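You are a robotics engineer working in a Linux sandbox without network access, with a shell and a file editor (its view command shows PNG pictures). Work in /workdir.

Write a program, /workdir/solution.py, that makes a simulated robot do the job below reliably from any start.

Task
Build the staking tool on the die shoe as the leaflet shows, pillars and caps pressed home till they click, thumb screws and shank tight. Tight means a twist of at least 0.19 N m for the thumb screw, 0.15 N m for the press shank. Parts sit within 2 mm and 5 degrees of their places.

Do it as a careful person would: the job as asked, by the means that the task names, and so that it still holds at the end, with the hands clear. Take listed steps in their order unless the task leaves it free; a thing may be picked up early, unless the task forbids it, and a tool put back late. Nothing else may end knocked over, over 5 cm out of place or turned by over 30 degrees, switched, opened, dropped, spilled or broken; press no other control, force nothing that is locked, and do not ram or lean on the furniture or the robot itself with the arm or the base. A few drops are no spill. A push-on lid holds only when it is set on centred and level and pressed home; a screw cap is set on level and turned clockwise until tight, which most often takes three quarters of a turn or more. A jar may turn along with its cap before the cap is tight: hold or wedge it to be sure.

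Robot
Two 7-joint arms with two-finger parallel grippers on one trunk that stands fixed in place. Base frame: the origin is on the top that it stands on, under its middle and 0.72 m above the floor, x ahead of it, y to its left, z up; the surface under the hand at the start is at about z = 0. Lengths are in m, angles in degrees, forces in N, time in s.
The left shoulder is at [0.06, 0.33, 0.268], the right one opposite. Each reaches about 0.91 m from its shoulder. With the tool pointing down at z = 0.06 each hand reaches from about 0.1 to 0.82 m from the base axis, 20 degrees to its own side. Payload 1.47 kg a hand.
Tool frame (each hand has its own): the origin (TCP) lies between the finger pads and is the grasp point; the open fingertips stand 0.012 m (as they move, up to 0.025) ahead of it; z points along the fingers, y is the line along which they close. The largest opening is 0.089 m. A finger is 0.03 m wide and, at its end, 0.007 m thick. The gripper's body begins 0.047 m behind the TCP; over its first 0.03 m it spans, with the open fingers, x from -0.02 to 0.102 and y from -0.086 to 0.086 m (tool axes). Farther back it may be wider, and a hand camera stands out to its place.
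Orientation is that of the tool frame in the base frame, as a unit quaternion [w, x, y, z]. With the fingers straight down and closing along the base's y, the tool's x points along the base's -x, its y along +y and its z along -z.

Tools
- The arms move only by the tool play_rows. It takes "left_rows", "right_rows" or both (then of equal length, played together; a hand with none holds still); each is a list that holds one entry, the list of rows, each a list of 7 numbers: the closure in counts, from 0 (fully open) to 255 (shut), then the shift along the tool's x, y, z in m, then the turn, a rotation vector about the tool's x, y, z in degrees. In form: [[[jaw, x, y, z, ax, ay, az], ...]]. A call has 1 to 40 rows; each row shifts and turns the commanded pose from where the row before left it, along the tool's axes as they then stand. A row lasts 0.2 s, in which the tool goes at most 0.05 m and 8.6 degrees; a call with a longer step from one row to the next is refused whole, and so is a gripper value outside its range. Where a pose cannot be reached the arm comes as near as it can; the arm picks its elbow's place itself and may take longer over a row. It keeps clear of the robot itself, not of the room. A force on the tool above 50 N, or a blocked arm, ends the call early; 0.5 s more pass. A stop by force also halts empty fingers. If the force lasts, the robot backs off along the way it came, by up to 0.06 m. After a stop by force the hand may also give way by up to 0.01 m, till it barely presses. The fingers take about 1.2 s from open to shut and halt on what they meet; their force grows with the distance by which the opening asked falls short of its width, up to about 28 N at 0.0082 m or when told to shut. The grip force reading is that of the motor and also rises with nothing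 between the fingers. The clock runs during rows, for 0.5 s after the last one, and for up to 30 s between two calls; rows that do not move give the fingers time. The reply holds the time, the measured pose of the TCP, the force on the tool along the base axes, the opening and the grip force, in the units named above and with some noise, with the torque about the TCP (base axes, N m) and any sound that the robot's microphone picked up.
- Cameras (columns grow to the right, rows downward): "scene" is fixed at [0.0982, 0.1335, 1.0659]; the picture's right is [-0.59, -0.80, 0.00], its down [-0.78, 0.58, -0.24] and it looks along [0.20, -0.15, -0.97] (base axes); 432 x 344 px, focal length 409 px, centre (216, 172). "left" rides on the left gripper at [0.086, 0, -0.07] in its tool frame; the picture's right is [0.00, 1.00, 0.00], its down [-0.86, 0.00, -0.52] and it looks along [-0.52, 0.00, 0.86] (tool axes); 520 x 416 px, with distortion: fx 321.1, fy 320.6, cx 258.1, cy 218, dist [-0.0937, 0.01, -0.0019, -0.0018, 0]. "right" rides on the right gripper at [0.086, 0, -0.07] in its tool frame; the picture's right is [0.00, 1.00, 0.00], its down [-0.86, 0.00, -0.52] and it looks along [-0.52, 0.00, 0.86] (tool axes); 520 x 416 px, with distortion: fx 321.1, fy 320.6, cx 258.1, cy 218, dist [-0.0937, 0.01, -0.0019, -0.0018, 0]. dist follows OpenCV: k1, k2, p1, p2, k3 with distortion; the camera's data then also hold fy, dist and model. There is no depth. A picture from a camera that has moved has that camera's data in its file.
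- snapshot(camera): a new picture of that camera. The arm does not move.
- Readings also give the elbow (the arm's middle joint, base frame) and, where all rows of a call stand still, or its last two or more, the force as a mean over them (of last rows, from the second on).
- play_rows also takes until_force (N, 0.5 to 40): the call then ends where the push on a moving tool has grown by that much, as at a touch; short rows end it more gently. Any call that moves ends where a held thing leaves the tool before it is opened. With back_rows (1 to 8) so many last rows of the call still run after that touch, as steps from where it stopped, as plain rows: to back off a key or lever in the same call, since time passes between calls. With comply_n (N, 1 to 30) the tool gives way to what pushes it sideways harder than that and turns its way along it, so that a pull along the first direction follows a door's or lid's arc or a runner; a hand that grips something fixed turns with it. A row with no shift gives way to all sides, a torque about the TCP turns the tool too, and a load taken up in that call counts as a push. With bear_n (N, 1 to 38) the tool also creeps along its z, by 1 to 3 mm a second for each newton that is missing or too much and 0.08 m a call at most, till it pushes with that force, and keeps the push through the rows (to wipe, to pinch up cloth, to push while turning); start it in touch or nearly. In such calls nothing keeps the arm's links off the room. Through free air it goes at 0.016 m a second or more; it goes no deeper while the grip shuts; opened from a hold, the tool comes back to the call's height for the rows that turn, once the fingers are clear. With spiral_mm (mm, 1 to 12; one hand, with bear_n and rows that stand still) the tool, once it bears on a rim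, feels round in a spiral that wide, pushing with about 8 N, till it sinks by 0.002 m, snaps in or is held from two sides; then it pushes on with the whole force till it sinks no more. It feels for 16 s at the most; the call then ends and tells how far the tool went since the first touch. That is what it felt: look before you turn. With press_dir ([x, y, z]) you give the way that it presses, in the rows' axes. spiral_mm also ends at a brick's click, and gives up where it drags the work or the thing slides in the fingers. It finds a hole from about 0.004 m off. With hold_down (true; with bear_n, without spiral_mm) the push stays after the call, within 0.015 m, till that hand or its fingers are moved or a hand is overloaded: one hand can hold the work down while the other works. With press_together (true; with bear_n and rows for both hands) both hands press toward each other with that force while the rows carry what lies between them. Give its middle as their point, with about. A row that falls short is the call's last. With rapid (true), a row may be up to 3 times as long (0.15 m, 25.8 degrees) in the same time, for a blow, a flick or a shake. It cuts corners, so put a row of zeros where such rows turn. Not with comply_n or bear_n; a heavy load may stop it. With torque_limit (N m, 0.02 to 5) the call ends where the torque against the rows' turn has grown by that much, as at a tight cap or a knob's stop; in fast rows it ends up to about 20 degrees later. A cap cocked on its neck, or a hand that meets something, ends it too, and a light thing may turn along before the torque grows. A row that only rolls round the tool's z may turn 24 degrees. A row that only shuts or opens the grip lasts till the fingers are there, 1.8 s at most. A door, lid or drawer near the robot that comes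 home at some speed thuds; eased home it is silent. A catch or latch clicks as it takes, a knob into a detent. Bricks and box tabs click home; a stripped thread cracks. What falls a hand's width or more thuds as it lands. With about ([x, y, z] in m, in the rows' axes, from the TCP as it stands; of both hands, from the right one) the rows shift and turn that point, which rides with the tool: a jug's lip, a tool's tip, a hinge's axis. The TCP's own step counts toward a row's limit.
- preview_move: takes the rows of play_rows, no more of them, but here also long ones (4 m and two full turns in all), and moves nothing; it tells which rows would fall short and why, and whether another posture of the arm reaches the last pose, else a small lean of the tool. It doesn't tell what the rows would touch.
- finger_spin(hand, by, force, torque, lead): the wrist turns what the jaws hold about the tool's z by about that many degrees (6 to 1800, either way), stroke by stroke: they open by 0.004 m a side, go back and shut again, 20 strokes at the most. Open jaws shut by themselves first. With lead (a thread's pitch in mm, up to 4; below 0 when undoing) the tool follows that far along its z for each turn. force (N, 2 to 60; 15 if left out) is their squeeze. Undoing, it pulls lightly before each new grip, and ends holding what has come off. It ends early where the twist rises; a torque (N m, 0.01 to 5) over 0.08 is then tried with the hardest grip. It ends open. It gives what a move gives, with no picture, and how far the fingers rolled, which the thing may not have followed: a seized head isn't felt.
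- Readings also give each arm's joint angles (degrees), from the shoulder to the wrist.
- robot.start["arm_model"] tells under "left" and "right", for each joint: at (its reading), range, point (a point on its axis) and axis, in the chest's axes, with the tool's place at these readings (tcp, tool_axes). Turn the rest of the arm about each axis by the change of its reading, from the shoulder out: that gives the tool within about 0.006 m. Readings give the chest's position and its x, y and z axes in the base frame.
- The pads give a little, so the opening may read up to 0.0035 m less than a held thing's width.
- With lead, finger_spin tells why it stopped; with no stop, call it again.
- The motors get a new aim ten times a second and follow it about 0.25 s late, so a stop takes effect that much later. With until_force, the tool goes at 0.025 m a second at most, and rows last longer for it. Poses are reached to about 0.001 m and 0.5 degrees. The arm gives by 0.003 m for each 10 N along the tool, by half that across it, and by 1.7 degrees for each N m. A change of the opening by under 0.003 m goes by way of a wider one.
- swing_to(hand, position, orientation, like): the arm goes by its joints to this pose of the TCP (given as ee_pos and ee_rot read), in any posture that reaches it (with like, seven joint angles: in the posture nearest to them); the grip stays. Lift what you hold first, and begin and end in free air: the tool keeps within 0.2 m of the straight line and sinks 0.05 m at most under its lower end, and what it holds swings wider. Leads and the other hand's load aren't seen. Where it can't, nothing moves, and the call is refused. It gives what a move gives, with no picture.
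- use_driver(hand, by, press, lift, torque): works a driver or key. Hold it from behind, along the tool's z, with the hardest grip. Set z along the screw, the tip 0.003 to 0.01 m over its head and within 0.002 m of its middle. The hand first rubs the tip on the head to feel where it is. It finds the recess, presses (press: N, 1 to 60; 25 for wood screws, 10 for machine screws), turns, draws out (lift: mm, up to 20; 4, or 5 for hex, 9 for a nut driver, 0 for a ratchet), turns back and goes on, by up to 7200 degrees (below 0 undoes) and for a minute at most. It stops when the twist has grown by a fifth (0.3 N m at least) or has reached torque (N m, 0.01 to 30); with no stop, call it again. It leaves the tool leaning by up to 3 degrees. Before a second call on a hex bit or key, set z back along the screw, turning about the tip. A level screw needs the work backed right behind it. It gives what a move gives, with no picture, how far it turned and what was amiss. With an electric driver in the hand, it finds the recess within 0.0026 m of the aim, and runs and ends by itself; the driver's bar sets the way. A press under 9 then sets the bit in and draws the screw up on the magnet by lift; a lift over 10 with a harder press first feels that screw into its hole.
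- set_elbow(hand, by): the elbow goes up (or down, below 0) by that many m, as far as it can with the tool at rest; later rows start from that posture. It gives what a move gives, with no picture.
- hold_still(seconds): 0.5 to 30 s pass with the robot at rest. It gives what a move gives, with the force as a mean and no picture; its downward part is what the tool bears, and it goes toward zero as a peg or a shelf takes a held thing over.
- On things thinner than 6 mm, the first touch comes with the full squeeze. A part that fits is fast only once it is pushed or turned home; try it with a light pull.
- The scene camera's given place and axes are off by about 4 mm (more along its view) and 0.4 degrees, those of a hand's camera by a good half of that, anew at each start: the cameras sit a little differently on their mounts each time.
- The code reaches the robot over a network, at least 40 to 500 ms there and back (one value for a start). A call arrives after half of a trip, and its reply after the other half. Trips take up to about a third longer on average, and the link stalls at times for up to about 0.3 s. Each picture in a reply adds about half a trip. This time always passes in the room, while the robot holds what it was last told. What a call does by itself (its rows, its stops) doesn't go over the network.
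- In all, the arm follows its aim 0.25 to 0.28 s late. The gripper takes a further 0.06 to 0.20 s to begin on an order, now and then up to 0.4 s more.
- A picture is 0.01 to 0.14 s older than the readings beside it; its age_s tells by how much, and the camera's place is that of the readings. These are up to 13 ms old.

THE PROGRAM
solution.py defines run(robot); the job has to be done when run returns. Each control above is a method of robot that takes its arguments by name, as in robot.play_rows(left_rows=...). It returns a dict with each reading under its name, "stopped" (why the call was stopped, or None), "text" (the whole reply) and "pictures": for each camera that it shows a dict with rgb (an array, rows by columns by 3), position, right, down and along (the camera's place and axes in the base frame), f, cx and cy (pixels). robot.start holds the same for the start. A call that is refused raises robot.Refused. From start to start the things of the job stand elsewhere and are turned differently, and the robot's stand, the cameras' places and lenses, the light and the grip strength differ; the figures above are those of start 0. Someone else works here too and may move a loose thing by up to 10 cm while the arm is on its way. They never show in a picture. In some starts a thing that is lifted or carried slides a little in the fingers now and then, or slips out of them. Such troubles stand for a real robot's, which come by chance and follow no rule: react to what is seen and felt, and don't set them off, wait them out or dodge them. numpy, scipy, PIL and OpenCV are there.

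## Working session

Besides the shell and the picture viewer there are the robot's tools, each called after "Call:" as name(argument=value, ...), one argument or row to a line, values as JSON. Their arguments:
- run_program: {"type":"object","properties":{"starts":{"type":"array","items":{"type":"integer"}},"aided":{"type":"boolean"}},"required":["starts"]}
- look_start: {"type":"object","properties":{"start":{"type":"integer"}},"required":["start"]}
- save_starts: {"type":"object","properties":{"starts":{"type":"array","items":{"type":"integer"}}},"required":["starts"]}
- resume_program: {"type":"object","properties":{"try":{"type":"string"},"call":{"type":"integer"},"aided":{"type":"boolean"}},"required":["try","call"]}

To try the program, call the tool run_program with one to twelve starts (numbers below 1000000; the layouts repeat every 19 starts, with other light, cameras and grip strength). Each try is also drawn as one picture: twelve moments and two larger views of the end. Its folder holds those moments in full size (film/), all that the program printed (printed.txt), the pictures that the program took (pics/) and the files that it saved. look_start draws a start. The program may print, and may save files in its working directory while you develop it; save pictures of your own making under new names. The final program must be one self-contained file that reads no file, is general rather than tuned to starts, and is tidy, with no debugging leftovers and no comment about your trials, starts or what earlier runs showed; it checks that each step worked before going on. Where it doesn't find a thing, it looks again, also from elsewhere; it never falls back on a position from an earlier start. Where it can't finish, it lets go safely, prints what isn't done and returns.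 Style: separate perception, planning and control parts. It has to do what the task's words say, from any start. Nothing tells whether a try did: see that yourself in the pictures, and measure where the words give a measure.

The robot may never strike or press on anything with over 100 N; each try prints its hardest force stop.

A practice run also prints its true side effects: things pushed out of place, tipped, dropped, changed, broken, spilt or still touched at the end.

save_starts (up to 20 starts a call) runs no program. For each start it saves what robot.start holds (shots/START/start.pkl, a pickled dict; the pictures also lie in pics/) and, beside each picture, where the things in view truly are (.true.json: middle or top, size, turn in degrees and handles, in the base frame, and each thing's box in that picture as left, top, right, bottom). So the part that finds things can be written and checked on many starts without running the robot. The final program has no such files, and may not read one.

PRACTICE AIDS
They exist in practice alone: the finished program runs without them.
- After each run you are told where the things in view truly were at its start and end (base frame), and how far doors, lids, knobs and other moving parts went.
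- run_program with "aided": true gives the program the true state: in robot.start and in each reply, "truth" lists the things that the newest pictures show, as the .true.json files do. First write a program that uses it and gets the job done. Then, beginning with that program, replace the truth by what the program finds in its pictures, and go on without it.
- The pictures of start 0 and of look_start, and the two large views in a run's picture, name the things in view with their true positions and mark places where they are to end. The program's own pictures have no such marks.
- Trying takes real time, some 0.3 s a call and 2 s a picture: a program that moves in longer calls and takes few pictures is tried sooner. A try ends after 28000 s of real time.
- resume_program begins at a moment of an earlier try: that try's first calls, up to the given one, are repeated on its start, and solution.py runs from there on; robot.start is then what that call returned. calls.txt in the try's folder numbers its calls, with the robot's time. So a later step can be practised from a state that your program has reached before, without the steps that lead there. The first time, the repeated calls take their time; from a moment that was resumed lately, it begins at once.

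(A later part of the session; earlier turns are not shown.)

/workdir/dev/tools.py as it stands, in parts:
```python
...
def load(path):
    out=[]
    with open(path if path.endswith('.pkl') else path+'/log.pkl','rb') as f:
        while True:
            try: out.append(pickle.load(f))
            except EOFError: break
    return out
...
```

```bash
cd /workdir && cat dev/src/50_job.py
```

```text
# ==================================================================================================
# The job
# ==================================================================================================

@dataclass(frozen=True)
class Step:
    """A part's place in the tool, in millimetres along the shoe and above the table.

    foot is where its lower end comes to rest and entry where that first meets its hole or pin. deck is
    the surface around it, and leeway how far above its place it may be let go. touch is the force
    with which to feel for the entry. A threaded part is then screwed down by travel.
    """
    shape: Shape
    offset: float
    foot: float
    entry: float
    deck: float
    leeway: float = 0
    touch: float = 5
    clicks: bool = False
    lead: float = 0
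    travel: float = 0


def both(shape, offset, **place):
    return [Step(shape, side * offset, **place) for side in (-1, 1)]


LOWER_STEPS = [*both(DOWEL, 23, foot=4, entry=20, deck=20, leeway=8),
               Step(ANVIL, 0, foot=20, entry=34, deck=20, leeway=3),
               *both(POST, 47, foot=4, entry=20, deck=20, leeway=8),
               *both(PILLAR, 72, foot=4, entry=20, deck=20, leeway=6, clicks=True),
               *both(SPRING, 72, foot=20, entry=96, deck=20, leeway=40),
               Step(PLATE, 0, foot=68, entry=96, deck=62),
               *both(PUNCH, 7, foot=44, entry=80, deck=80, leeway=20, touch=2.5),
               Step(BACKING, 0, foot=80, entry=88, deck=80)]
SCREW_STEPS = both(SCREW, 33, foot=79.4, entry=96, deck=96, leeway=6, touch=3.5, lead=1, travel=4.4)
SHANK_STEP = Step(SHANK, 0, foot=96.3, entry=96.3, deck=96, lead=1.5, travel=7.3)
CAP_STEPS = both(CAP, 72, foot=87, entry=96, deck=80, leeway=2, clicks=True)

PARTS = {BACKING: 1, PLATE: 1, SPRING: 2, ANVIL: 1, SCREW: 2, POST: 2, CAP: 2, PILLAR: 2, SHANK: 1, PUNCH: 2, DOWEL: 2}
PECKS = np.vstack([np.zeros(3), ring(1.3 * MM, 0, 6), ring(2.6 * MM, 0, 10)])
TIGHTENING_TORQUE = 0.3
CLICK_FORCE, PULL = 38, 10
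TOLERANCE = 1.7 * MM


class Unfinished(Exception):
    """The job cannot go on."""


class Workcell:
    """The two arms over the table, of which one works while the other is parked."""

    def __init__(self, robot):
        self.link = Link(robot)
        self.scene = Scene(self.link.keep_alive)
        self.arms = {side: Arm(self.link, side) for side in ("left", "right")}
        self.planner = Planner({side: arm.chain for side, arm in self.arms.items()}, self.scene)
        self.trunk = trunk_solids(arm.chain.shoulder for arm in self.arms.values())
        self.arm = self.arms["left"]

    def postures(self, *sides):
        return {side: self.arms[side].posture for side in sides or self.arms}

    def park(self, arm):
        park = self.planner.parks[arm.side]
        if np.linalg.norm(origin(arm.frame) - origin(park.frame)) > 0.08:
            self._cross(arm, park, None)

    def travel(self, reach, load=None):
        """Brings an arm to the clear air over a pose, and makes it the working one."""
        self.arm = self.arms[reach.side]
        for arm in self.arms.values():
            if arm is not self.arm:
                self.park(arm)
        self._cross(self.arm, reach, load)

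    def _cross(self, arm, reach, load):
        route = self.planner.route(Reach(0, arm.side, arm.aim, arm.posture, arm.opening), reach, load)
        try:
            if not route:
                raise Mishap("there is no clear way")
            if route[0].frame[2, 3] > arm.aim[2, 3] + 2 * MM:
                arm.move(route[0].frame)
            if not load:
                arm.set_opening(reach.opening)
            for stop in route[1:]:
                arm.swing(stop)
            if route[-1].frame[2, 3] > reach.frame[2, 3] + 2 * MM and not arm.can_move(reach.frame):
                raise Mishap("the pose is out of reach")
        except Dropped:
            raise
        except Mishap:
            self.planner.failed.append(reach)
            raise

    def snapshot(self):
        picture = self.link.call("snapshot", camera=self.arm.side)["pictures"][self.arm.side]
        return View(picture, self.arm.camera, self.trunk + [solid for arm in self.arms.values() for solid in arm.solids()])

    def look(self, point, distance, tilt, count=1, sides=()):
        """Up to count views of a point, from different directions."""
        views = []
        for _ in range(count + 3):
            reach = self.planner.view(point, distance, tilt, self.postures(*sides), [origin(view.frame) for view in views])
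            if reach is None:
                break
            try:
                self.travel(reach)
            except Mishap as mishap:
                print(f"No view from there: {mishap}")
                continue
            views.append(self.snapshot())
            if len(views) == count:
                break
        if not views:
            raise Mishap("no camera gets a view of it")
        return views

    def scan(self, xs, ys, distance, tilt=0, jitter=0):
        """Views of a grid of points on the table, each by the arm on its side."""
        views = []
        for number, y in enumerate(sorted(ys, reverse=self.arm.side == "left")):
            for x in xs[::(-1) ** number]:
                point = np.array([x, y, 0]) + jitter * self.scene.rng.uniform(-1, 1, 3) * [1, 1, 0]
                for leaflet in self.scene.all_of(LEAFLET):
                    low, high = leaflet.bounds()
                    if low[1] < point[1] < high[1]:
                        point[0] = min(point[0], low[0] - 0.05)
                with contextlib.suppress(Mishap):
                    views += self.look(point, distance, tilt, sides=["left" if y > 0 else "right"])
        return views


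class Job:
    """Finds the parts and builds them into the tool, step by step."""

    def __init__(self, robot):
        self.cell = Workcell(robot)
        self.scene, self.planner = self.cell.scene, self.cell.planner
        self.fitted, self.visits = {}, Counter()
        self.load = None
        self.tasks = ([(self.fit, step) for step in LOWER_STEPS + SCREW_STEPS]
                      + [(self.fasten, step) for step in SCREW_STEPS[::-1]]
                      + [(self.fit, SHANK_STEP), (self.fasten, SHANK_STEP)]
                      + [(self.fit, step) for step in CAP_STEPS])

    def run(self):
        try:
            self.explore()
            while self.tasks:
                task, step = self.tasks[0]
                task(step)
                print(f"Done: {task.__name__} the {step.shape.name}")
                self.tasks.pop(0)
        except (Unfinished, Mishap) as reason:
            print(f"Stopped: {reason}. Not done: "
                  + ", ".join(f"{task.__name__} the {step.shape.name}" for task, step in self.tasks))
        self.withdraw()

    def persist(self, attempt, step, tries):
        """Repeats an attempt at a step, recovering from its mishaps. Returns whether it worked in the end."""
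        for _ in range(tries):
            try:
                if attempt(step):
                    return True
            except Mishap as mishap:
                self.recover(mishap, step.shape)
        return False

    # ---------------------------------------------------------------------------------------------- finding

    def explore(self):
        """Finds the fixtures from high up, calibrates the cameras on them and takes stock of the parts."""
        for jitter in (0, 0.06, 0.1):
            self.scene.fixtures = []
            self.scene.find_fixtures(self.cell.scan([0.4], (0.68, 0.36, 0.08, -0.08, -0.42), 0.52, jitter=jitter))
            if self.scene.all_of(SHOE) and self.scene.all_of(LEAFLET):
                break
        else:
            raise Unfinished("the die shoe and the leaflet aren't both in sight")
        views = []
        for side in sorted(self.cell.arms, key=lambda side: side != self.cell.arm.side):
            outward = 1 if side == "left" else -1
            views += self.cell.scan((0.17, 0.36, 0.55), outward * np.array([0.11, 0.33, 0.55]), 0.33)
            with contextlib.suppress(Mishap):
                views += self.cell.look(self.scene.all_of(SHOE)[0].position, 0.23, 30, count=3, sides=[side])
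        self.scene.take_stock(views, {BACKING: 1, PLATE: 1}, TABLE)
        self.scene.calibrate(views)
        self.scene.take_stock(views, PARTS, TABLE)
        self.scene.update_clutter(views)

    def search(self, shape, near=None):
        """Looks for the missing parts of a shape about a point, or else all over the table."""
        if near is None:
            views = self.cell.scan((0.15, 0.35, 0.55), np.linspace(-0.55, 0.55, 6), 0.3, tilt=15, jitter=0.05)
        else:
            views = self.cell.look(near * [1, 1, 0], 0.3, 25, count=3)
        self.scene.review(views)
        self.scene.take_stock(views, {shape: PARTS[shape]}, TABLE if near is None else around(near, 0.25))
        self.scene.update_clutter(views)

    def locate(self, shape):
        """A loose part of this shape, just seen from close by. One that eludes the hand is taken for a mistake."""
        shoe, surveys = self.scene.all_of(SHOE)[0], 0
        for _ in range(12):
            known = [part for part in self.scene.loose if part.shape is shape]
            if not known:
                if surveys == 3:
                    break
                if surveys:
                    self.scene.phantoms.clear()
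                self.search(shape)
                surveys += 1
                continue
            part = min(known, key=lambda part: self.visits[part] + np.linalg.norm(part.position - shoe.position))
            if self.visits[part] == 4:
                self.scene.dismiss(part)
                continue
            try:
                views = self.cell.look(part.position, 0.22, 25, count=2)
            except Mishap:
                self.scene.loose.remove(part)
                raise
            moved = self.scene.relocate(part, views)
            if moved is None:
                self.search(shape, part.position)
                continue
            self.scene.update_clutter(views)
            if moved < 0.04:
                self.visits[part] += 1
                return part
        raise Unfinished(f"no {shape.name} is to be found")

    # ---------------------------------------------------------------------------------------------- handling

    def pick(self, part, plan):
        """Takes a part up, and notes how it sits in the hand."""
        self.cell.travel(plan.pick)
        arm = self.cell.arm
        part.frame = plan.pick.frame @ inverse(plan.grip.tool)
        if arm.move(plan.pick.frame, 5 * MM, until_force=5) and arm.aim[2, 3] > plan.pick.frame[2, 3] + 2 * MM:
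            self.planner.failed.append(plan.pick)
            raise Mishap("the hand met something on its way down")
        fit = self.scene.track(part, self.cell.snapshot(), ON_SURFACE)
        seen = fit.frame if fit.quality > CONVINCING else part.frame
        if fit.merit < -0.3 or np.linalg.norm(origin(seen) - part.position) > 3.5 * MM:
            raise Mishap("it is no longer between the fingers")
        held = inverse(plan.grip.tool)
        held[[0, 2], 3] = (inverse(arm.frame) @ seen)[[0, 2], 3]
        arm.set_opening(0)
        if not plan.grip.width - 4 * MM < arm.opening < plan.grip.width + 3 * MM:
            self.planner.failed.append(plan.pick)
            raise Mishap("the fingers didn't close on it as expected")
        self.scene.loose.remove(part)
        self.load = Thing(part.shape, held)
        pull = part.shape.weight + PULL
        if arm.move(shift(0.02 * Z) @ arm.aim, 2 * MM, until_force=pull) and not arm.ease_up(0.02, pull):
            self.load = None
            self.scene.loose.append(part)
            self.planner.failed.append(plan.pick)
            raise Mishap("it is stuck")

    def carry(self, place, goal, height):
        """Brings the load this high over a goal frame."""
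        self.cell.travel(place, self.load)
        if self.cell.arm.move(shift(height * Z) @ goal @ inverse(self.load.frame), 5 * MM, until_force=6):
            raise Mishap("it met something on its way down")

    def sight(self, goal):
        """Looks how the load sits in the hand by now. Returns the tool's frame that puts it at a goal frame."""
        arm = self.cell.arm
        if not arm.holding:
            raise Dropped("the hand is empty")
        part = Thing(self.load.shape, arm.frame @ self.load.frame)
        fit = self.scene.track(part, self.cell.snapshot(), slip_freedom(self.load, arm.frame, arm.opening))
        self.load.frame = inverse(arm.frame) @ fit.frame
        return goal @ inverse(self.load.frame)

    def let_go(self, opening):
        """Opens the fingers and draws them up clear of the part."""
        arm, top = self.cell.arm, Thing(self.load.shape, self.cell.arm.aim @ self.load.frame).bounds()[1, 2]
        arm.set_opening(opening)
        self.load = None
        arm.rise(top + 0.03 - lowest(arm.aim, hand_boxes(opening)[:1]))

    def set_down(self, place, goal):
        """Puts the load down on the mat."""
        shape = self.load.shape
        self.carry(place, goal, 12 * MM)
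        tool = self.sight(goal)
        self.cell.arm.move(shift(5 * MM * Z) @ tool)
        self.cell.arm.move(shift(-5 * MM * Z) @ tool, 1 * MM, until_force=3)
        self.let_go(place.opening)
        self.scene.loose.append(Thing(shape, goal))

    def restage(self, part, direct):
        """Moves a part to the open mat if there is no direct transfer, or only an awkward one. Returns whether it did."""
        if direct and direct.pick.cost < AWKWARD:
            return False
        plan = self.planner.restaging(part, self.cell.arm.side)
        if direct and (plan is None or plan.pick.cost > direct.pick.cost - 2):
            return False
        if plan is None:
            raise Mishap("there is no way to grip it")
        self.pick(part, plan)
        self.set_down(plan.place, plan.place.frame @ inverse(plan.grip.tool))
        return True

    def insert(self, step, seat, place, drop):
        """Feels the load into its seat, down to the height for letting go. Returns how high it is then."""
        arm, entry = self.cell.arm, (step.entry - step.foot) * MM
        for peck in PECKS:
            home = shift(peck) @ self.sight(seat)
            if angle_between(home[:3, 2], place.frame[:3, 2]) > 15:
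                break
            arm.move(shift((entry + 4 * MM) * Z) @ home)
            arm.push(shift((entry - 7 * MM) * Z) @ home, step.touch, step.touch / 5 * MM)
            if arm.aim[2, 3] - home[2, 3] < max(entry - 4 * MM, 2.5 * MM):
                arm.push(shift((drop if drop > MM else -5 * MM) * Z) @ home, 6, 2 * MM)
                return arm.aim[2, 3] - home[2, 3]
            arm.rise(7 * MM)
        raise Mishap("it doesn't go in")

    def press(self, part, force, slack=0):
        """Presses on a part with the fingertips. Returns whether it is at its height, or by the slack below."""
        opening = PILLAR.size[0] + 5.5 * MM if part.shape is SPRING else 0
        reach = self.planner.above(part, 0, opening, self.cell.postures())
        if reach is None:
            raise Mishap("it is out of reach")
        self.cell.travel(reach)
        arm, deepest = self.cell.arm, shift(-(4 * MM + slack) * Z) @ reach.frame
        if arm.move(deepest, 3 * MM, until_force=4):
            arm.move(shift(-force / 3 * MM * Z) @ deepest, 1 * MM, until_force=force)
        height = arm.frame[2, 3] - reach.frame[2, 3]
        arm.rise(0.03)
        return -TOLERANCE - slack < height < TOLERANCE

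    def turn_head(self, step, degrees):
        """Turns a threaded part by its head while that makes headway. Returns whether it met the torque."""
        opening = step.shape.size[0] + 13 * MM
        reach = self.planner.above(self.fitted[step], 11 * MM, opening, self.cell.postures())
        if reach is None:
            raise Mishap("it is out of reach")
        self.cell.travel(reach)
        arm = self.cell.arm
        if arm.move(reach.frame, 4 * MM, until_force=5):
            raise Mishap("the hand met something on its way down")
        tight = False
        while not tight and abs(arm.frame[2, 3] - reach.frame[2, 3]) < (step.travel + 3) * MM:
            before = arm.frame[2, 3]
            tight = arm.spin(degrees, step.lead * MM, TIGHTENING_TORQUE)
            if abs(before - arm.frame[2, 3]) < 0.7 * step.lead * MM:
                break
        arm.set_opening(opening)
        arm.rise(0.04)
        return tight

    def recover(self, mishap, shape):
        """Gets the hand free and clear after a mishap, and finds a part that it has lost."""
        for _ in range(3):
            print(f"Trouble with the {shape.name}: {mishap}")
            arm = self.cell.arm
            try:
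                if self.load and arm.holding:
                    self.put_away()
                elif self.load:
                    self.load = None
                    self.search(shape, origin(arm.frame))
                elif arm.holding:
                    arm.set_opening(arm.opening + 6 * MM)
                return
            except Mishap as again:
                mishap = again
        if self.load:
            self.let_go(self.cell.arm.opening + 10 * MM)

    def put_away(self):
        """Puts the load down on the open mat, as upright as the present grip allows."""
        found = self.planner.put_down(self.load, self.cell.arm.side, origin(self.cell.arm.frame))
        if found is None:
            raise Mishap("there is no room to put it down")
        self.set_down(found, found.frame @ self.load.frame)

    def withdraw(self):
        for arm in self.cell.arms.values():
            try:
                self.cell.park(arm)
            except Mishap as mishap:
                print(f"The {arm.side} arm stays where it is: {mishap}")

    # ---------------------------------------------------------------------------------------------- the steps

    def seat(self, step, host):
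        frame = self.scene.all_of(host)[0].frame @ shift(step.offset * MM * X)
        frame[2, 3] = step.foot * MM + step.shape.size[2] / 2
        return frame

    def berth(self, step):
        yaws = ALL_AROUND if isinstance(step.shape, Turned) else (0, 180)
        return Berth(self.seat(step, BACKING if step.lead else SHOE), yaws, step.deck * MM, step.leeway * MM,
                     axial=step is SHANK_STEP)

    def fit(self, step):
        """Brings a part to its place and makes sure that it sits there."""
        if not self.persist(self.bring, step, 16):
            raise Unfinished(f"the {step.shape.name} doesn't get to its place")

    def bring(self, step):
        """One attempt at fitting a part. Returns whether it sits in its place."""
        if step not in self.fitted:
            if step.lead:
                self.measure_backing()
            part, berth = self.locate(step.shape), self.berth(step)
            plan = self.planner.transfer(part, berth, self.cell.arm.side)
            if self.restage(part, plan):
                return False
            self.pick(part, plan)
            if self.mount(step, berth, plan):
                return True
        if self.press_home(step):
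            return True
        self.scene.take_out(self.fitted.pop(step))
        return False

    def mount(self, step, berth, plan):
        """Puts the load in its place. Returns whether it was felt, heard and seen to arrive there."""
        arm, sounds = self.cell.arm, self.cell.link.sounds
        sounds.clear()
        seat = shift(-plan.drop * Z) @ plan.place.frame @ inverse(plan.grip.tool)
        self.carry(plan.place, seat, (step.entry - step.foot + 12) * MM)
        height = self.insert(step, seat, plan.place, plan.drop)
        if step is SHANK_STEP:
            arm.spin(240, step.lead * MM, TIGHTENING_TORQUE)
        part = self.fitted[step] = Thing(step.shape, berth.frame)
        self.scene.built.append(part)
        self.let_go(plan.place.opening)
        seen = self.scene.settle(part, [self.cell.snapshot()], UP_AND_DOWN, 2 * MM)
        return (max(abs(height), abs(seen.frame[2, 3] - part.position[2])) < 1.5 * MM and seen.quality > CONVINCING
                and ("snap" in sounds or not step.clicks) and step.shape is not BACKING)

    def press_home(self, step):
        """Presses on a part in its place. Returns whether it sits right."""
        if not self.press(self.fitted[step], CLICK_FORCE if step.clicks else 10, step.travel * MM):
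            return False
        return step.shape is not BACKING or self.measure_backing() < TOLERANCE

    def measure_backing(self):
        """Notes where the backing plate lies. Returns how far its holes are from the threads below."""
        backing = self.scene.all_of(BACKING)[0]
        views = self.cell.look(backing.position, 0.17, 25, count=2)
        backing.frame = self.scene.settle(backing, views, ON_SURFACE, 2 * MM).frame
        return max(np.linalg.norm(origin(self.seat(step, BACKING) - self.seat(step, SHOE))) for step in SCREW_STEPS)

    def fasten(self, step):
        """Screws a threaded part down until it is tight. One that won't go down is undone and set in anew."""
        for _ in range(3):
            if self.persist(self.tighten, step, 2):
                return
            self.persist(lambda step: not self.turn_head(step, -1800), step, 2)
            self.scene.take_out(self.fitted.pop(step))
            self.fit(step)
        raise Unfinished(f"the {step.shape.name} doesn't get tight")

    def tighten(self, step):
        """Returns whether the part ends tight and all the way down."""
        part = self.fitted[step]
        part.frame = self.seat(step, SHOE if step.shape is SCREW else BACKING)
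        if not self.turn_head(step, 1800):
            return False
        part.frame = shift(-step.travel * MM * Z) @ part.frame
        return self.press(part, 5)


def run(robot):
    Job(robot).run()
```

```bash
cd /workdir && cat dev/src/40_control.py dev/src/15_body.py dev/src/25_scene.py
```

```text
# ==================================================================================================
# Control
# ==================================================================================================

class Mishap(Exception):
    """Something went wrong from which the job may recover."""


class Dropped(Mishap):
    """The part has left the hand."""


class Link:
    """Passes calls to the robot, and keeps its latest readings and what it has heard."""

    def __init__(self, robot):
        self.robot, self.readings, self.sounds = robot, dict(robot.start), []
        self._last_call = time.monotonic()

    def keep_alive(self):
        """Breaks a long silence, so that the connection stays up while the program computes."""
        if time.monotonic() - self._last_call > 20:
            self.call("hold_still", seconds=0.5)

    def call(self, control, **arguments):
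        try:
            reply = getattr(self.robot, control)(**arguments)
        except self.robot.Refused as refusal:
            raise Mishap(f"the robot refused: {refusal}") from refusal
        self._last_call = time.monotonic()
        self.readings.update(reply)
        self.sounds += (reply.get("heard") or "").replace(",", " ").split()
        return reply


class Arm:
    """One arm with its gripper and camera. It keeps track of the pose that it was last told to take."""

    def __init__(self, link, side):
        self.link, self.side = link, side
        self.chain = Chain(link.readings, side)
        self.camera = Camera(link.readings["pictures"][side])
        self._aim, self._jaw = self._measured(), 0

    def _reading(self, name):
        return self.link.readings[f"{self.side}_{name}"]

    def _measured(self):
        w, x, y, z = self._reading("ee_rot")
        return pose(Rotation.from_quat([x, y, z, w]).as_matrix(), self._reading("ee_pos"))

    @property
    def frame(self):
        return shift(self.camera.bias) @ self._measured()

    @property
    def aim(self):
        return shift(self.camera.bias) @ self._aim

    @property
    def posture(self):
        return np.radians(self._reading("joint angles"))

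    @property
    def opening(self):
        return self._reading("opening")

    @property
    def holding(self):
        return self._jaw == 255 and self.opening > 2 * MM

    def solids(self):
        corners = transform(self.frame, hand_corners(hand_boxes(self.opening)))
        return self.chain.links(self.posture) + [Solid(box) for box in corners]

    def _check(self, reply):
        """Raises if a move was cut short, upon which the arm aims at where it is."""
        if reply["stopped"]:
            self._aim = self._measured()
            raise (Dropped if "left the tool" in reply["stopped"] else Mishap)(reply["stopped"])

    def _play(self, rows, **options):
        return self.link.call("play_rows", **{f"{self.side}_rows": [rows]}, **options)

    def _rows(self, goal, step):
        """The frames along the straight way to a goal, and the rows that lead from one to the next."""
        twist = twist_between(self._aim, shift(-self.camera.bias) @ goal)
        count = int(1 + max(np.linalg.norm(twist[:3]) / step, np.degrees(np.linalg.norm(twist[3:])) / 6))
        frames = nudge(self._aim, np.linspace(0 * twist, twist, count + 1))
        steps = [twist_between(np.eye(4), inverse(a) @ b) for a, b in zip(frames, frames[1:])]
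        return frames, [[self._jaw, *change[:3].tolist(), *np.degrees(change[3:]).tolist()] for change in steps]

    def can_move(self, goal):
        reply = self.link.call("preview_move", **{f"{self.side}_rows": [self._rows(goal, 0.04)[1]]})
        return "fall short" not in reply["text"]

    def move(self, goal, step=0.025, until_force=None):
        """Goes straight to a pose. Returns whether a touch of the given force ended the move early."""
        frames, rows = self._rows(goal, step)
        way = unit(origin(frames[-1]) - origin(frames[0]))
        for first in range(0, len(rows), 40):
            reply = self._play(rows[first:first + 40], **{"until_force": until_force} if until_force else {})
            if "as much as was asked" in (reply["stopped"] or ""):
                nearest = frames[np.linalg.norm(origin(frames) - origin(self._measured()), axis=1).argmin()]
                self._aim = shift(way * (way @ (origin(self._measured()) - origin(nearest)))) @ nearest
                return True
            self._check(reply)
        self._aim = frames[-1]
        return False

    def rise(self, height):
        self.move(shift(height * Z) @ self.aim)

    def ease_up(self, height, force):
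        """Lifts what sticks with a steady pull, for as long as it keeps coming. Returns whether it came up."""
        heights = [self.frame[2, 3]]
        while heights[-1] < heights[0] + height:
            if len(heights) > 12 and heights[-1] - heights[-12] < 0.4 * MM:
                return False
            self.rise((force + self._reading("force")[2]) * 0.2 * MM)
            self.link.call("hold_still", seconds=4)
            heights.append(self.frame[2, 3])
        return True

    def push(self, goal, force, step):
        """Goes on toward a pose while each touch still gives way. Returns whether it ends in touch."""
        while True:
            before = origin(self.aim)
            touched = self.move(goal, step, force)
            if not touched or np.linalg.norm(origin(self.aim) - before) < 0.8 * MM:
                return touched

    def swing(self, reach):
        """Goes to a nearby pose by the joints or, where the robot finds no way, in a straight line."""
        goal = shift(-self.camera.bias) @ reach.frame
        x, y, z, w = Rotation.from_matrix(goal[:3, :3]).as_quat().tolist()
        try:
            reply = self.link.call("swing_to", hand=self.side, position=origin(goal).tolist(), orientation=[w, x, y, z],
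                                   like=np.degrees(reach.posture).tolist())
        except Mishap:
            if not self.can_move(reach.frame):
                raise
            self.move(reach.frame)
        else:
            self._check(reply)
            self._aim = goal

    def set_opening(self, opening):
        """Moves the fingers; at 0 they squeeze what is between them."""
        jaw = int(np.clip(round(255 * (1 - opening / FULL_OPENING)), 0, 255))
        if jaw != self._jaw:
            self._jaw = jaw
            self._check(self._play([[jaw, 0, 0, 0, 0, 0, 0]]))

    def spin(self, degrees, lead, torque):
        """Turns a threaded part between the fingers, which end open. Returns whether it met the torque."""
        reply = self.link.call("finger_spin", hand=self.side, by=degrees, force=25, torque=torque,
                               lead=float(np.sign(degrees) * lead / MM))
        self._aim, self._jaw = self._measured(), int(255 * (1 - self.opening / FULL_OPENING))
        return "twist" in (reply["stopped"] or "")

# ==================================================================================================
# The robot's own shape
# ==================================================================================================

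DOWN = pose(np.diag([-1.0, 1, -1]))
FULL_OPENING = 0.089
PAD_HALF_WIDTH, PAD_LENGTH = 14 * MM, 36 * MM
CAMERA_IN_TOOL = pose(np.array([[0, 1, 0], [-0.855, 0, -0.5187], [-0.5187, 0, 0.855]]).T, [0.086, 0, -0.07])


def tip_reach(opening):
    """How far the fingertips stand ahead of the TCP; the linkage carries them forward as they shut."""
    return np.sqrt(0.055 ** 2 - (0.0355 - (FULL_OPENING - opening) / 2) ** 2) - 0.030


def hand_boxes(opening):
    """The hand as boxes in the tool frame, rows of (low corner, high corner), from the fingertips back.

    The hand is alike on both sides of its xz plane, so one finger stands for both.
    """
    inner, tip = opening / 2 / MM, tip_reach(opening) / MM
    return np.array([((-15, inner, tip - 12), (15, inner + 7, tip)),
                     ((-15, inner, tip - 38), (15, inner + 11, tip - 12)),
                     ((-16, inner, tip - 56), (16, inner + 19, tip - 38)),
                     ((-18, -inner, -80), (18, min(inner + 54, 87), tip - 54)),
                     ((-22, -56, -80), (36, 56, -47)), ((-40, -56, -160), (42, 56, -77)),
                     ((70, -17, -105), (116, 17, -62)), ((36, -17, -135), (100, 17, -95))]) * MM


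def hand_corners(boxes):
    """The corners of each box, and of its mirror image."""
    corners = np.array([box_corners(*box.T) for box in boxes])
    return np.concatenate([corners, corners * [1, -1, 1]])


def trunk_solids(shoulders):
    """The columns under the shoulders, and the foot and bracket of the post between them."""
    columns = [np.vstack([ring(0.069, 0), ring(0.069, shoulder[2] + 0.05)]) + shoulder * [1, 1, 0]
               for shoulder in shoulders]
    post = [np.vstack([ring(0.058, 0), ring(0.058, 0.06)]), box_corners((-0.1, 0.065), (-0.028, 0.028), (0.06, 0.105))]
    return [Solid(corners) for corners in columns + post]


class Chain:
    """The kinematics of one arm, for many postures at once. Joint angles are in radians."""

    LINK_RADII = np.array([0.075, 0.07, 0.055, 0.05])
    STRAIGHT_ELBOW = np.radians(23)
    AGILITY = np.array([1, 1, 0.35, 1, 1, 1, 1])
    ELBOW_SWINGS = np.outer([-0.6, 0.6], [-1, 0, 1, 0, 0, 0, 0])

    def __init__(self, start, side):
        model, chest = start["arm_model"][side], np.array(start["chest position"])
        self.reference, self.limits = np.radians(model["at"]), np.radians(model["range"])
        self.pivots, self.axes = np.array(model["point"]) + chest, unit(np.array(model["axis"]))
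        self.tool = pose(np.array(model["tool_axes"]).T, np.array(model["tcp"]) + chest)
        self.shoulder = self.pivots[1]
        self.crosses = np.cross(np.eye(3), self.axes[:, None])

    def forward(self, postures):
        """The tool's frames, and the joints' pivots and axes."""
        angles = (postures - self.reference)[..., None, None]
        turns = np.eye(3) + np.sin(angles) * self.crosses + (1 - np.cos(angles)) * (self.crosses @ self.crosses)
        moves = pose(turns, self.pivots - (turns @ self.pivots[..., None])[..., 0])
        frames = np.stack(list(itertools.accumulate(np.moveaxis(moves, -3, 0), np.matmul)), axis=-3)
        pivots = (frames[..., :3, :3] @ self.pivots[..., None])[..., 0] + origin(frames)
        return frames[..., -1, :, :] @ self.tool, pivots, (frames[..., :3, :3] @ self.axes[..., None])[..., 0]

    def upright(self, frames):
        """Elbow-up postures that face the frames, from which to solve for them."""
        heading = transform(frames, -0.25 * Z[None])[:, 0] - self.shoulder
        postures = np.tile([0, 0, 0, 2, 0, 1.14, 0], (len(frames), 1))
        postures[:, 0] = np.arctan2(heading[:, 1], heading[:, 0]) * np.sign(self.axes[0, 2])
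        tools, _, axes = self.forward(postures)
        error = Rotation.from_matrix(frames[:, :3, :3] @ np.swapaxes(tools[:, :3, :3], 1, 2)).as_quat(canonical=True)
        postures[:, 6] = 2 * np.arctan2((error[:, :3] * axes[:, 6]).sum(axis=1), error[:, 3])
        return postures

    def solve(self, frames, postures):
        """Postures near the given ones that bring the tool to the frames, and whether they do."""
        for _ in range(30):
            tools, pivots, axes = self.forward(postures)
            turns = Rotation.from_matrix(frames[:, :3, :3] @ np.swapaxes(tools[:, :3, :3], 1, 2)).as_rotvec()
            misses = np.c_[origin(frames) - origin(tools), 0.3 * turns]
            if np.abs(misses).max() < 0.2 * MM:
                break
            slopes = np.dstack([np.cross(axes, origin(tools)[:, None] - pivots), 0.3 * axes]) * self.AGILITY[:, None]
            normal = np.swapaxes(slopes, 1, 2) @ slopes + 1e-4 * np.eye(6)
            steps = (slopes @ np.linalg.solve(normal, misses[..., None]))[..., 0] * self.AGILITY
            postures = postures + steps / np.maximum(1, np.abs(steps).max(axis=1, keepdims=True) / 0.25)
        return (postures + np.pi) % (2 * np.pi) - np.pi, np.abs(misses).max(axis=1) < MM

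    def spine(self, postures):
        """Points along the arm from the shoulder to the back of the hand, joined by its links."""
        tool, pivots, _ = self.forward(postures)
        back = transform(tool, np.array([[0, 0, -0.26], [0, 0, -0.16]]))
        return np.concatenate([pivots[..., [1, 3, 5], :], back], axis=-2)

    def links(self, posture):
        """The arm as solids."""
        ball = np.vstack([np.eye(3), -np.eye(3), unit(box_corners(*[(-1, 1)] * 3))])
        spine = self.spine(posture)
        return [Solid(np.vstack([a + radius * ball, b + radius * ball]))
                for a, b, radius in zip(spine, spine[1:], self.LINK_RADII)]



# ==================================================================================================
# Perception: what is on the table
# ==================================================================================================

TABLE = np.array([(0.02, -0.66), (0.68, 0.66)])
ROOM = np.array([(0.1, -1.1), (0.9, 1.1)])
HOLE_DEPTH = 16 * MM
CONVINCING = 0.3
SLIP, SLIP_COST = 2 * MM, 0.02


class Clutter:
    """The cells above the table that are filled by things of no known shape."""

    LAYERS = np.arange(4, 64, 8) * MM

    def __init__(self):
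        self.grid = Grid(TABLE, 4 * MM)
        self.full = np.zeros((len(self.LAYERS), *self.grid.size), bool)

    def update(self, views):
        mats = [AGREEMENT[MAT].take(view.codes[::2, ::2]) for view in views]
        bare = [np.float32(mat > 0.6) for mat in mats]
        strange = [cv2.erode(np.float32((mat < 0.3) & (view.expected == MAT)), None) for mat, view in zip(mats, views)]
        for full, height in zip(self.full, self.LAYERS):
            against, seen = self.grid.gather(views, bare, height)
            votes = self.grid.gather(views, strange, height)[0]
            full[:] = np.where(seen >= 2, (votes > 1.5) & (against < 0.3 * votes), full & (against < 0.5))

    def cloud(self):
        stacks = np.logical_and.accumulate(self.full)
        return np.vstack([self.grid.points(np.argwhere(full), height) for full, height in zip(stacks, self.LAYERS)])


class Scene:
    """The fixtures, the loose parts, the parts built into the tool, and the clutter among them."""

    def __init__(self, keep_alive):
        self.keep_alive = keep_alive
        self.fixtures, self.loose, self.built = [], [], []
        self.phantoms = []
        self.clutter = Clutter()
        self.rng = np.random.default_rng(0)

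    def things(self):
        return self.fixtures + self.built + self.loose

    def all_of(self, *shapes):
        return [thing for thing in self.things() if thing.shape in shapes]

    def take_out(self, part):
        """Counts a part as loose that was thought to be built in."""
        self.built.remove(part)
        self.loose.append(part)

    def dismiss(self, part):
        """Gives up a loose part as a mistake, which is not to be made again."""
        self.loose.remove(part)
        self.phantoms.append(part)

    def draw(self, views, without=()):
        self.keep_alive()
        for view in views:
            view.draw([thing for thing in self.things() if thing not in without])

    def find_fixtures(self, views):
        """Looks for the leaflets, the rack and the die shoe."""
        self.fixtures = []
        for shape, region in ((LEAFLET, ROOM), (LEAFLET, ROOM), (RACK, TABLE), (SHOE, TABLE)):
            self.draw(views)
            fits = search(shape, views, [(region, 0)], shape.rests, ON_SURFACE, 1, self.rng)
            if fits and fits[0].quality > CONVINCING:
                self.fixtures.append(Thing(shape, fits[0].frame))

    def calibrate(self, views):
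        """Settles the cameras' errors, together with the places of the flat things that they show."""
        marks = [thing for thing in self.things() if isinstance(thing.shape, Block) and thing.axis[2] > 0.99]
        self.draw(views, without=marks)
        calibrate(marks, views, self.rng)
        for leaflet in self.all_of(LEAFLET):
            leaflet.frame = self.settle(leaflet, views, ON_SURFACE, 0.02).frame

    def take_stock(self, views, wanted, region):
        """Looks in the region for the wanted parts, a count for each shape, that aren't yet known."""
        self.draw(views)
        for shape, total in wanted.items():
            missing = total - len(self.all_of(shape))
            for fit in self._search(shape, views, region, missing) if missing > 0 else ():
                part = Thing(shape, fit.frame)
                if len(self.all_of(shape)) < total and not any(part.overlaps(other) for other in self.loose):
                    self.loose.append(part)
                    for view in views:
                        view.add(part)

    def review(self, views):
        """Forgets the loose parts that these views show to be gone."""
        self.draw(views, without=self.loose)
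        for part in list(self.loose):
            support, cover = evidence(part.shape, part.frame[None], views)
            if cover > 0.8 and support < 0 and refine(part.shape, part.frame, views, ON_SURFACE).quality < 0.1:
                self.loose.remove(part)

    def update_clutter(self, views):
        self.draw(views)
        self.clutter.update(views)

    def relocate(self, part, views):
        """Finds a loose part anew in close views. Returns how far it has moved, or None if it is gone."""
        self.loose.remove(part)
        self.review(views)
        self.draw(views)
        fits = self._search(part.shape, views, around(part.position, 0.13), 1)
        askew = self.settle(Thing(part.shape, fits[0].frame if fits else part.frame), views, ANY_WAY, 4 * MM)
        if self._credible(part.shape, askew) and askew.merit > (1.3 * fits[0].merit if fits else 0):
            fits = [askew]
        if not fits:
            self.phantoms.append(part)
            return None
        moved = np.linalg.norm(origin(fits[0].frame) - part.position)
        part.frame = fits[0].frame
        self.loose = [other for other in self.loose if not other.overlaps(part)] + [part]
        return moved

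    def _search(self, shape, views, region, count):
        """Convincing fits on the table and on what stands in the region, with a bias for usual poses."""
        self.keep_alive()
        surfaces = [(region, 0)]
        for base in self.fixtures + self.built:
            low, high = base.bounds()
            part = np.array([np.maximum(low[:2], region[0]), np.minimum(high[:2], region[1])])
            if type(base.shape) is Block and (part[1] - part[0] > 0.02).all():
                surfaces += [(part, high[2])] + [(part, high[2] - HOLE_DEPTH)] * (base in self.fixtures)
        fits = search(shape, views, surfaces, shape.rests, ON_SURFACE, count, self.rng)
        return sorted((fit for fit in fits if self._credible(shape, fit)),
                      key=lambda fit: -fit.merit * (0.85 if fit.frame[2, 2] < -0.9 else 1))

    def _credible(self, shape, fit):
        """Whether a fit is good, and puts a loose part where one can be."""
        taken = self.built + self.all_of(LEAFLET) + [thing for thing in self.phantoms if thing.shape is shape]
        return fit.quality > CONVINCING and fit.merit > 0.25 and not any(map(Thing(shape, fit.frame).overlaps, taken))

    def settle(self, thing, views, freedom, reach):
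        """The best fit of a thing near where it is thought to be. It stays there unless that fits worse."""
        self.draw(views, without=[thing])
        start = climb(thing.shape, np.array([thing.frame] * 2), views, freedom, reach, self.rng)
        fits = [refine(thing.shape, frame, views, freedom, reach / 2) for frame in (thing.frame, *start)]
        return max(fits, key=lambda fit: fit.merit + 0.08 * (fit is fits[0]))

    def track(self, part, view, freedom):
        """The fit of a part that may have slipped; the farther that would be, the more evidence it takes."""
        self.draw([view], without=[part])
        spread = scaled(freedom, part.shape, SLIP)
        slips = self.rng.normal(size=(1200, 6)) * self.rng.uniform(size=(1200, 1)) * 3 * freedom.any(axis=0)
        support = evidence(part.shape, nudge(part.frame, slips @ spread.T), [view])[0]
        likely = slips[np.argsort(SLIP_COST * np.linalg.norm(slips, axis=1) - support)[:5]]
        fits = [refine(part.shape, part.frame, [view], freedom, SLIP, slip) for slip in (np.zeros(6), *likely)]
        slips = [np.linalg.pinv(spread) @ twist_between(part.frame, fit.frame) for fit in fits]
        return max(zip(fits, slips), key=lambda pair: pair[0].merit - SLIP_COST * np.linalg.norm(pair[1]))[0]


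def slip_freedom(load, tool, opening):
    """The ways in which a held part may have moved: it sags between the pads, and swivels and rocks in them."""
    points = transform(load.frame, load.shape.cloud)
    beyond = np.maximum(np.abs(points[:, 0]) - PAD_HALF_WIDTH, points[:, 2] - tip_reach(opening)).clip(0)
    proud = np.abs(points[:, 1]) - 3 * beyond
    lever = tool[:3, :3] @ (load.position - points[proud > proud.max() - MM].mean(axis=0)) / load.shape.radius
    closing = tool[:3, 1]
    across = unit(np.cross(closing, Z))
    shifts = [np.r_[way, 0, 0, 0] for way in (np.cross(across, closing), 0.15 * across, 0.15 * closing)]
    turns = [np.r_[np.cross(axis, lever), axis] for axis in (0.5 * closing, 0.5 * across * isinstance(load.shape, Turned))]
    return np.column_stack([*shifts, *turns, np.zeros(6)])
```

```bash
cd /workdir && ls runs/022_start11 runs/022_start11/film; grep -n "Trouble\|passed its\|find_fix\|calibrate\|No view" runs/022_start11/out.txt | cut -c1-260; cat dev/off.py; cat runs/022_start11/printed.txt | head -30
```

```text
runs/022_start11:
calls.txt
film
film.png
log.pkl
out.txt
pics
printed.txt
solution.py

runs/022_start11/film:
00_0s.png
01_53s.png
02_104s.png
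03_191s.png
04_315s.png
05_490s.png
06_755s.png
07_934s.png
08_1154s.png
09_1422s.png
10_1829s.png
11_2200s.png
1:[24 35s c14]     find_fixtures leaflet[547  55 133] t61 y-89.1 leaflet[619 835 133] t61 y-111.8 rack[321 352  10] t0 y-89.9 shoe[272 101  10] t0 y90.0
5:[87 163s c61]     calibrate leaflet[547  55 133] t61 leaflet[618 835 133] t61 rack[318 350  10] t0 shoe[268 100  10] t0[array([ 0.9, -0.8, -1.3, -0.1,  0.3,  0.1,  0.1, -0. , -0.7]), array([ 0.3, -0.1, -2.8,  0. , -0. ,  0.1, -0.1,  0. , -0. ])]
100:Trouble with the die spring: it is no longer between the fingers
101:No view from there: stopped (left hand): the force on the tool passed its limit at 50 N (the readings are from after the stop); the commanded pose is now the measured one
102:No view from there: stopped (left hand): the force on the tool passed its limit at 50 N (the readings are from after the stop); the commanded pose is now the measured one
103:No view from there: stopped (left hand): the force on the tool passed its limit at 50 N (the readings are from after the stop); the commanded pose is now the measured one
104:No view from there: stopped (left hand): the force on the tool passed its limit at 50 N (the readings are from after the stop); the commanded pose is now the measured one
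120:Trouble with the die spring: stopped (left hand): the force on the tool passed its limit at 60 N (the readings are from after the stop); the commanded pose is now the measured one
import sys,time,pickle; sys.path.insert(0,'/workdir/dev')
from lib import *
from tools import load,grid,save
np.set_printoptions(precision=2,suppress=True,linewidth=160)
def quat(q): return Rotation.from_quat([q[1],q[2],q[3],q[0]]).as_matrix()
def views_of(log,cams=None,sel=None):
    st=log[0][2]; ch={s:Chain(st,s) for s in ('left','right')}
    cams=cams or {s:Camera(st['pictures'][s]) for s in ch}
    trunk=trunk_solids(c.shoulder for c in ch.values())
    out=[]; last=st
    for i,(n,k,r) in enumerate(log):
        if 'left_ee_pos' in r or 'right_ee_pos' in r: last={**last,**r}
        if n=='snapshot' and k['camera']!='scene' and (sel is None or i in sel):
            sol=list(trunk)
            for s in ch:
                fr=shift(cams[s].bias)@pose(quat(last[s+'_ee_rot']),last[s+'_ee_pos'])
                sol+=ch[s].links(np.radians(last[s+'_joint angles']))+[Solid(b) for b in transform(fr,hand_corners(hand_boxes(last[s+'_opening'])))]
            v=View(r['pictures'][k['camera']],cams[k['camera']],sol); v.i=i; v.truth=r.get('truth',[]); v.last=last; v.side=k['camera']; v.state=r.get('state'); out.append(v)
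    return out,cams
SHAPES={s.name:s for s in list(PARTS)+[SHOE,RACK,LEAFLET]}
def cams_at(log,i):
    st=log[0][2]; cams={s:Camera(st['pictures'][s]) for s in ('left','right')}
    for n,k,r in log[:i]:
        if n=='snapshot': cams[k['camera']].balance(r['pictures'][k['camera']]['rgb'])
    state=[r['state'] for n,k,r in log[:i+1] if 'state' in r][-1]
    for s in cams: cams[s].mount,cams[s].bias=state['cams'][s]
    return cams
def scene_of(state):
    sc=Scene(lambda:0)
    for n,f,kind in state['things']: getattr(sc,kind).append(Thing(SHAPES[n],f.copy()))
    return sc
def overlay(v,things,scale=1,col=(255,0,255),shade=False):
    im=cv2.resize(v.image,None,fx=scale,fy=scale,interpolation=cv2.INTER_CUBIC)
    if shade:
        m=cv2.resize(((v.expected==MOTLEY)|(v.depth<0)).astype(np.uint8),im.shape[1::-1],interpolation=cv2.INTER_NEAREST)>0
        im[m]=(im[m]*0.7+np.array([60,0,60])).astype(np.uint8)
    for t in things:
        spun,_,seen=t.shape.face(t.frame[None],origin(v.frame))
        P=transform(spun[0],t.shape.edges.points)[seen[0]]
        uv,d=v.project(P)
        for (a,b),z in zip((uv+0.5)*scale-0.5,d):
            if z>0.03 and 0<=a<im.shape[1]-1 and 0<=b<im.shape[0]-1: im[int(round(b)),int(round(a))]=col
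    return im
def crop(v,things,centre,half=0.04,out=260,**k):
    uv,d=v.project(np.array([centre])); h=half*FOCAL/d[0]; s=out/(2*h)
    M=np.array([[s,0,out/2-s*uv[0,0]],[0,s,out/2-s*uv[0,1]]])
    im=cv2.warpAffine(v.image,M,(out,out),flags=cv2.INTER_CUBIC)
    for t in things:
        spun,_,seen=t.shape.face(t.frame[None],origin(v.frame))
        q,_=v.project(transform(spun[0],t.shape.edges.points)[seen[0]])
        for a,b in q@M[:,:2].T+M[:,2]:
            if 0<=a<out-1 and 0<=b<out-1: im[int(round(b)),int(round(a))]=(255,0,255)
    return im
def alltruth(log,name):
    return np.array(sorted({tuple(t['centre'])+(t['tilt'],t['yaw']) for n,k,r in log for t in r.get('truth',[]) if t['name']==name})).reshape(-1,5)
def replay(run,i):
    """scene, planner and readings as of the last snapshot at or before call i"""
    log=load(f'runs/{run}'); st=log[0][2]; last=dict(st)
    for n,k,r in log[:i+1]: last.update(r)
    sc=scene_of(last['state'])
    if 'clutter' in last['state']: sc.clutter.full=np.unpackbits(last['state']['clutter'])[:sc.clutter.full.size].reshape(sc.clutter.full.shape)>0
    return log,sc,Planner({k:Chain(st,k) for k in ('left','right')},sc),last
def reach_of(last,side): return Reach(0,side,pose(quat(last[side+'_ee_rot']),last[side+'_ee_pos']),np.radians(last[side+'_joint angles']),last[side+'_opening'])
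def th(t): return '%s%s t%.0f'%(t.shape.name.split()[-1],(t.position*1000).round().astype(int),angle_between(t.axis,Z))
def rshow(r): return r and '%s c%.1f lean%.0f op%.0f q%s'%(r.side[0],r.cost,angle_between(r.frame[:3,2],-Z),r.opening*1000,np.degrees(r.posture).round().astype(int))
def pshow(r): return r and 'cost %.1f grip c%.1f tip%s w%.0f drop%.1f | %s | %s'%(r.cost,r.grip.cost,(transform(r.grip.tool,tip_reach(r.grip.width)*Z[None])[0][[0,2]]*1000).round(1),r.grip.width*1000,r.drop*1000,rshow(r.pick),rshow(r.place))
left 0 troubles 2
```

```bash
cd /workdir && python - <<'E'
import json,glob
for s in range(19):
    f=sorted(glob.glob(f'shots/{s}/pics/*scene*.true.json'))
    t=json.load(open(f[0]))
    if s==11: print(json.dumps(t)[:1500])
    items=t if isinstance(t,list) else t.get('things',t)
    print(s,[(i['name'][:14],[round(v*1000) for v in i.get('centre',i.get('middle',[0,0,0]))]) for i in items if 'leaf' in i['name'] or 'shoe' in i['name'] or 'wall' in i['name'] or 'rack' in i['name']])
E
```

```text
0 []
1 []
2 []
3 []
4 []
5 [('leaflet', [577, 150, 133])]
6 []
7 []
8 [('leaflet', [580, -125, 133])]
9 []
10 []
{"time_s": 0.0, "things": [{"name": "anvil block", "centre": [0.48, -0.222, 0.008], "size": [0.068, 0.04, 0.016], "yaw": 168.0, "tilt": 0, "foot_top_z": [0.0, 0.016], "box": [324, 99, 346, 126]}, {"name": "punch plate", "centre": [0.391, -0.088, 0.006], "size": [0.176, 0.044, 0.012], "yaw": -84.0, "tilt": 0, "foot_top_z": [0.0, 0.012], "box": [250, 122, 315, 144]}, {"name": "backing plate", "centre": [0.164, -0.072, 0.008], "size": [0.096, 0.044, 0.016], "yaw": -91.0, "tilt": 0, "foot_top_z": [0.0, 0.016], "box": [242, 199, 282, 224]}, {"name": "dowel pin", "centre": [0.344, 0.186, 0.015], "size": [0.008, 0.008, 0.03], "yaw": -98.0, "tilt": 0, "foot_top_z":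 [0.0, 0.03]}, {"name": "stop post", "centre": [0.355, 0.041, 0.029], "size": [0.015, 0.015, 0.058], "yaw": -34.0, "tilt": 0, "foot_top_z": [0.0, 0.058], "box": [231, 127, 237, 139]}, {"name": "die spring", "centre": [0.232, -0.238, 0.024], "size": [0.026, 0.025, 0.048], "yaw": -99.0, "tilt": 0, "foot_top_z": [0.0, 0.048], "box": [323, 191, 338, 204]}, {"name": "staking punch", "centre": [0.187, 0.532, 0.004], "size": [0.011, 0.011, 0.044], "yaw": -78.0, "tilt": 86, "foot_top_z": [-0.003, 0.012], "box": [40, 150, 46, 166]}, {"name": "dowel pin", "centre": [0.467, 0.348, 0.015], "size": [0.008, 0.008, 0.03], "yaw": 158.0, "tilt": 0, "foot_top_z": [0.0, 0.03]}, {"name": "stop post", "centre": [0.34, 0.14, 0.029], "size": [0.015, 0.015, 0.058], "yaw": 140.0, "tilt": 0, "foot_top_z": [0.0, 0.058], "box": [194, 124, 199, 136]}, 
11 []
12 []
13 []
14 []
15 []
16 []
17 []
18 []
```

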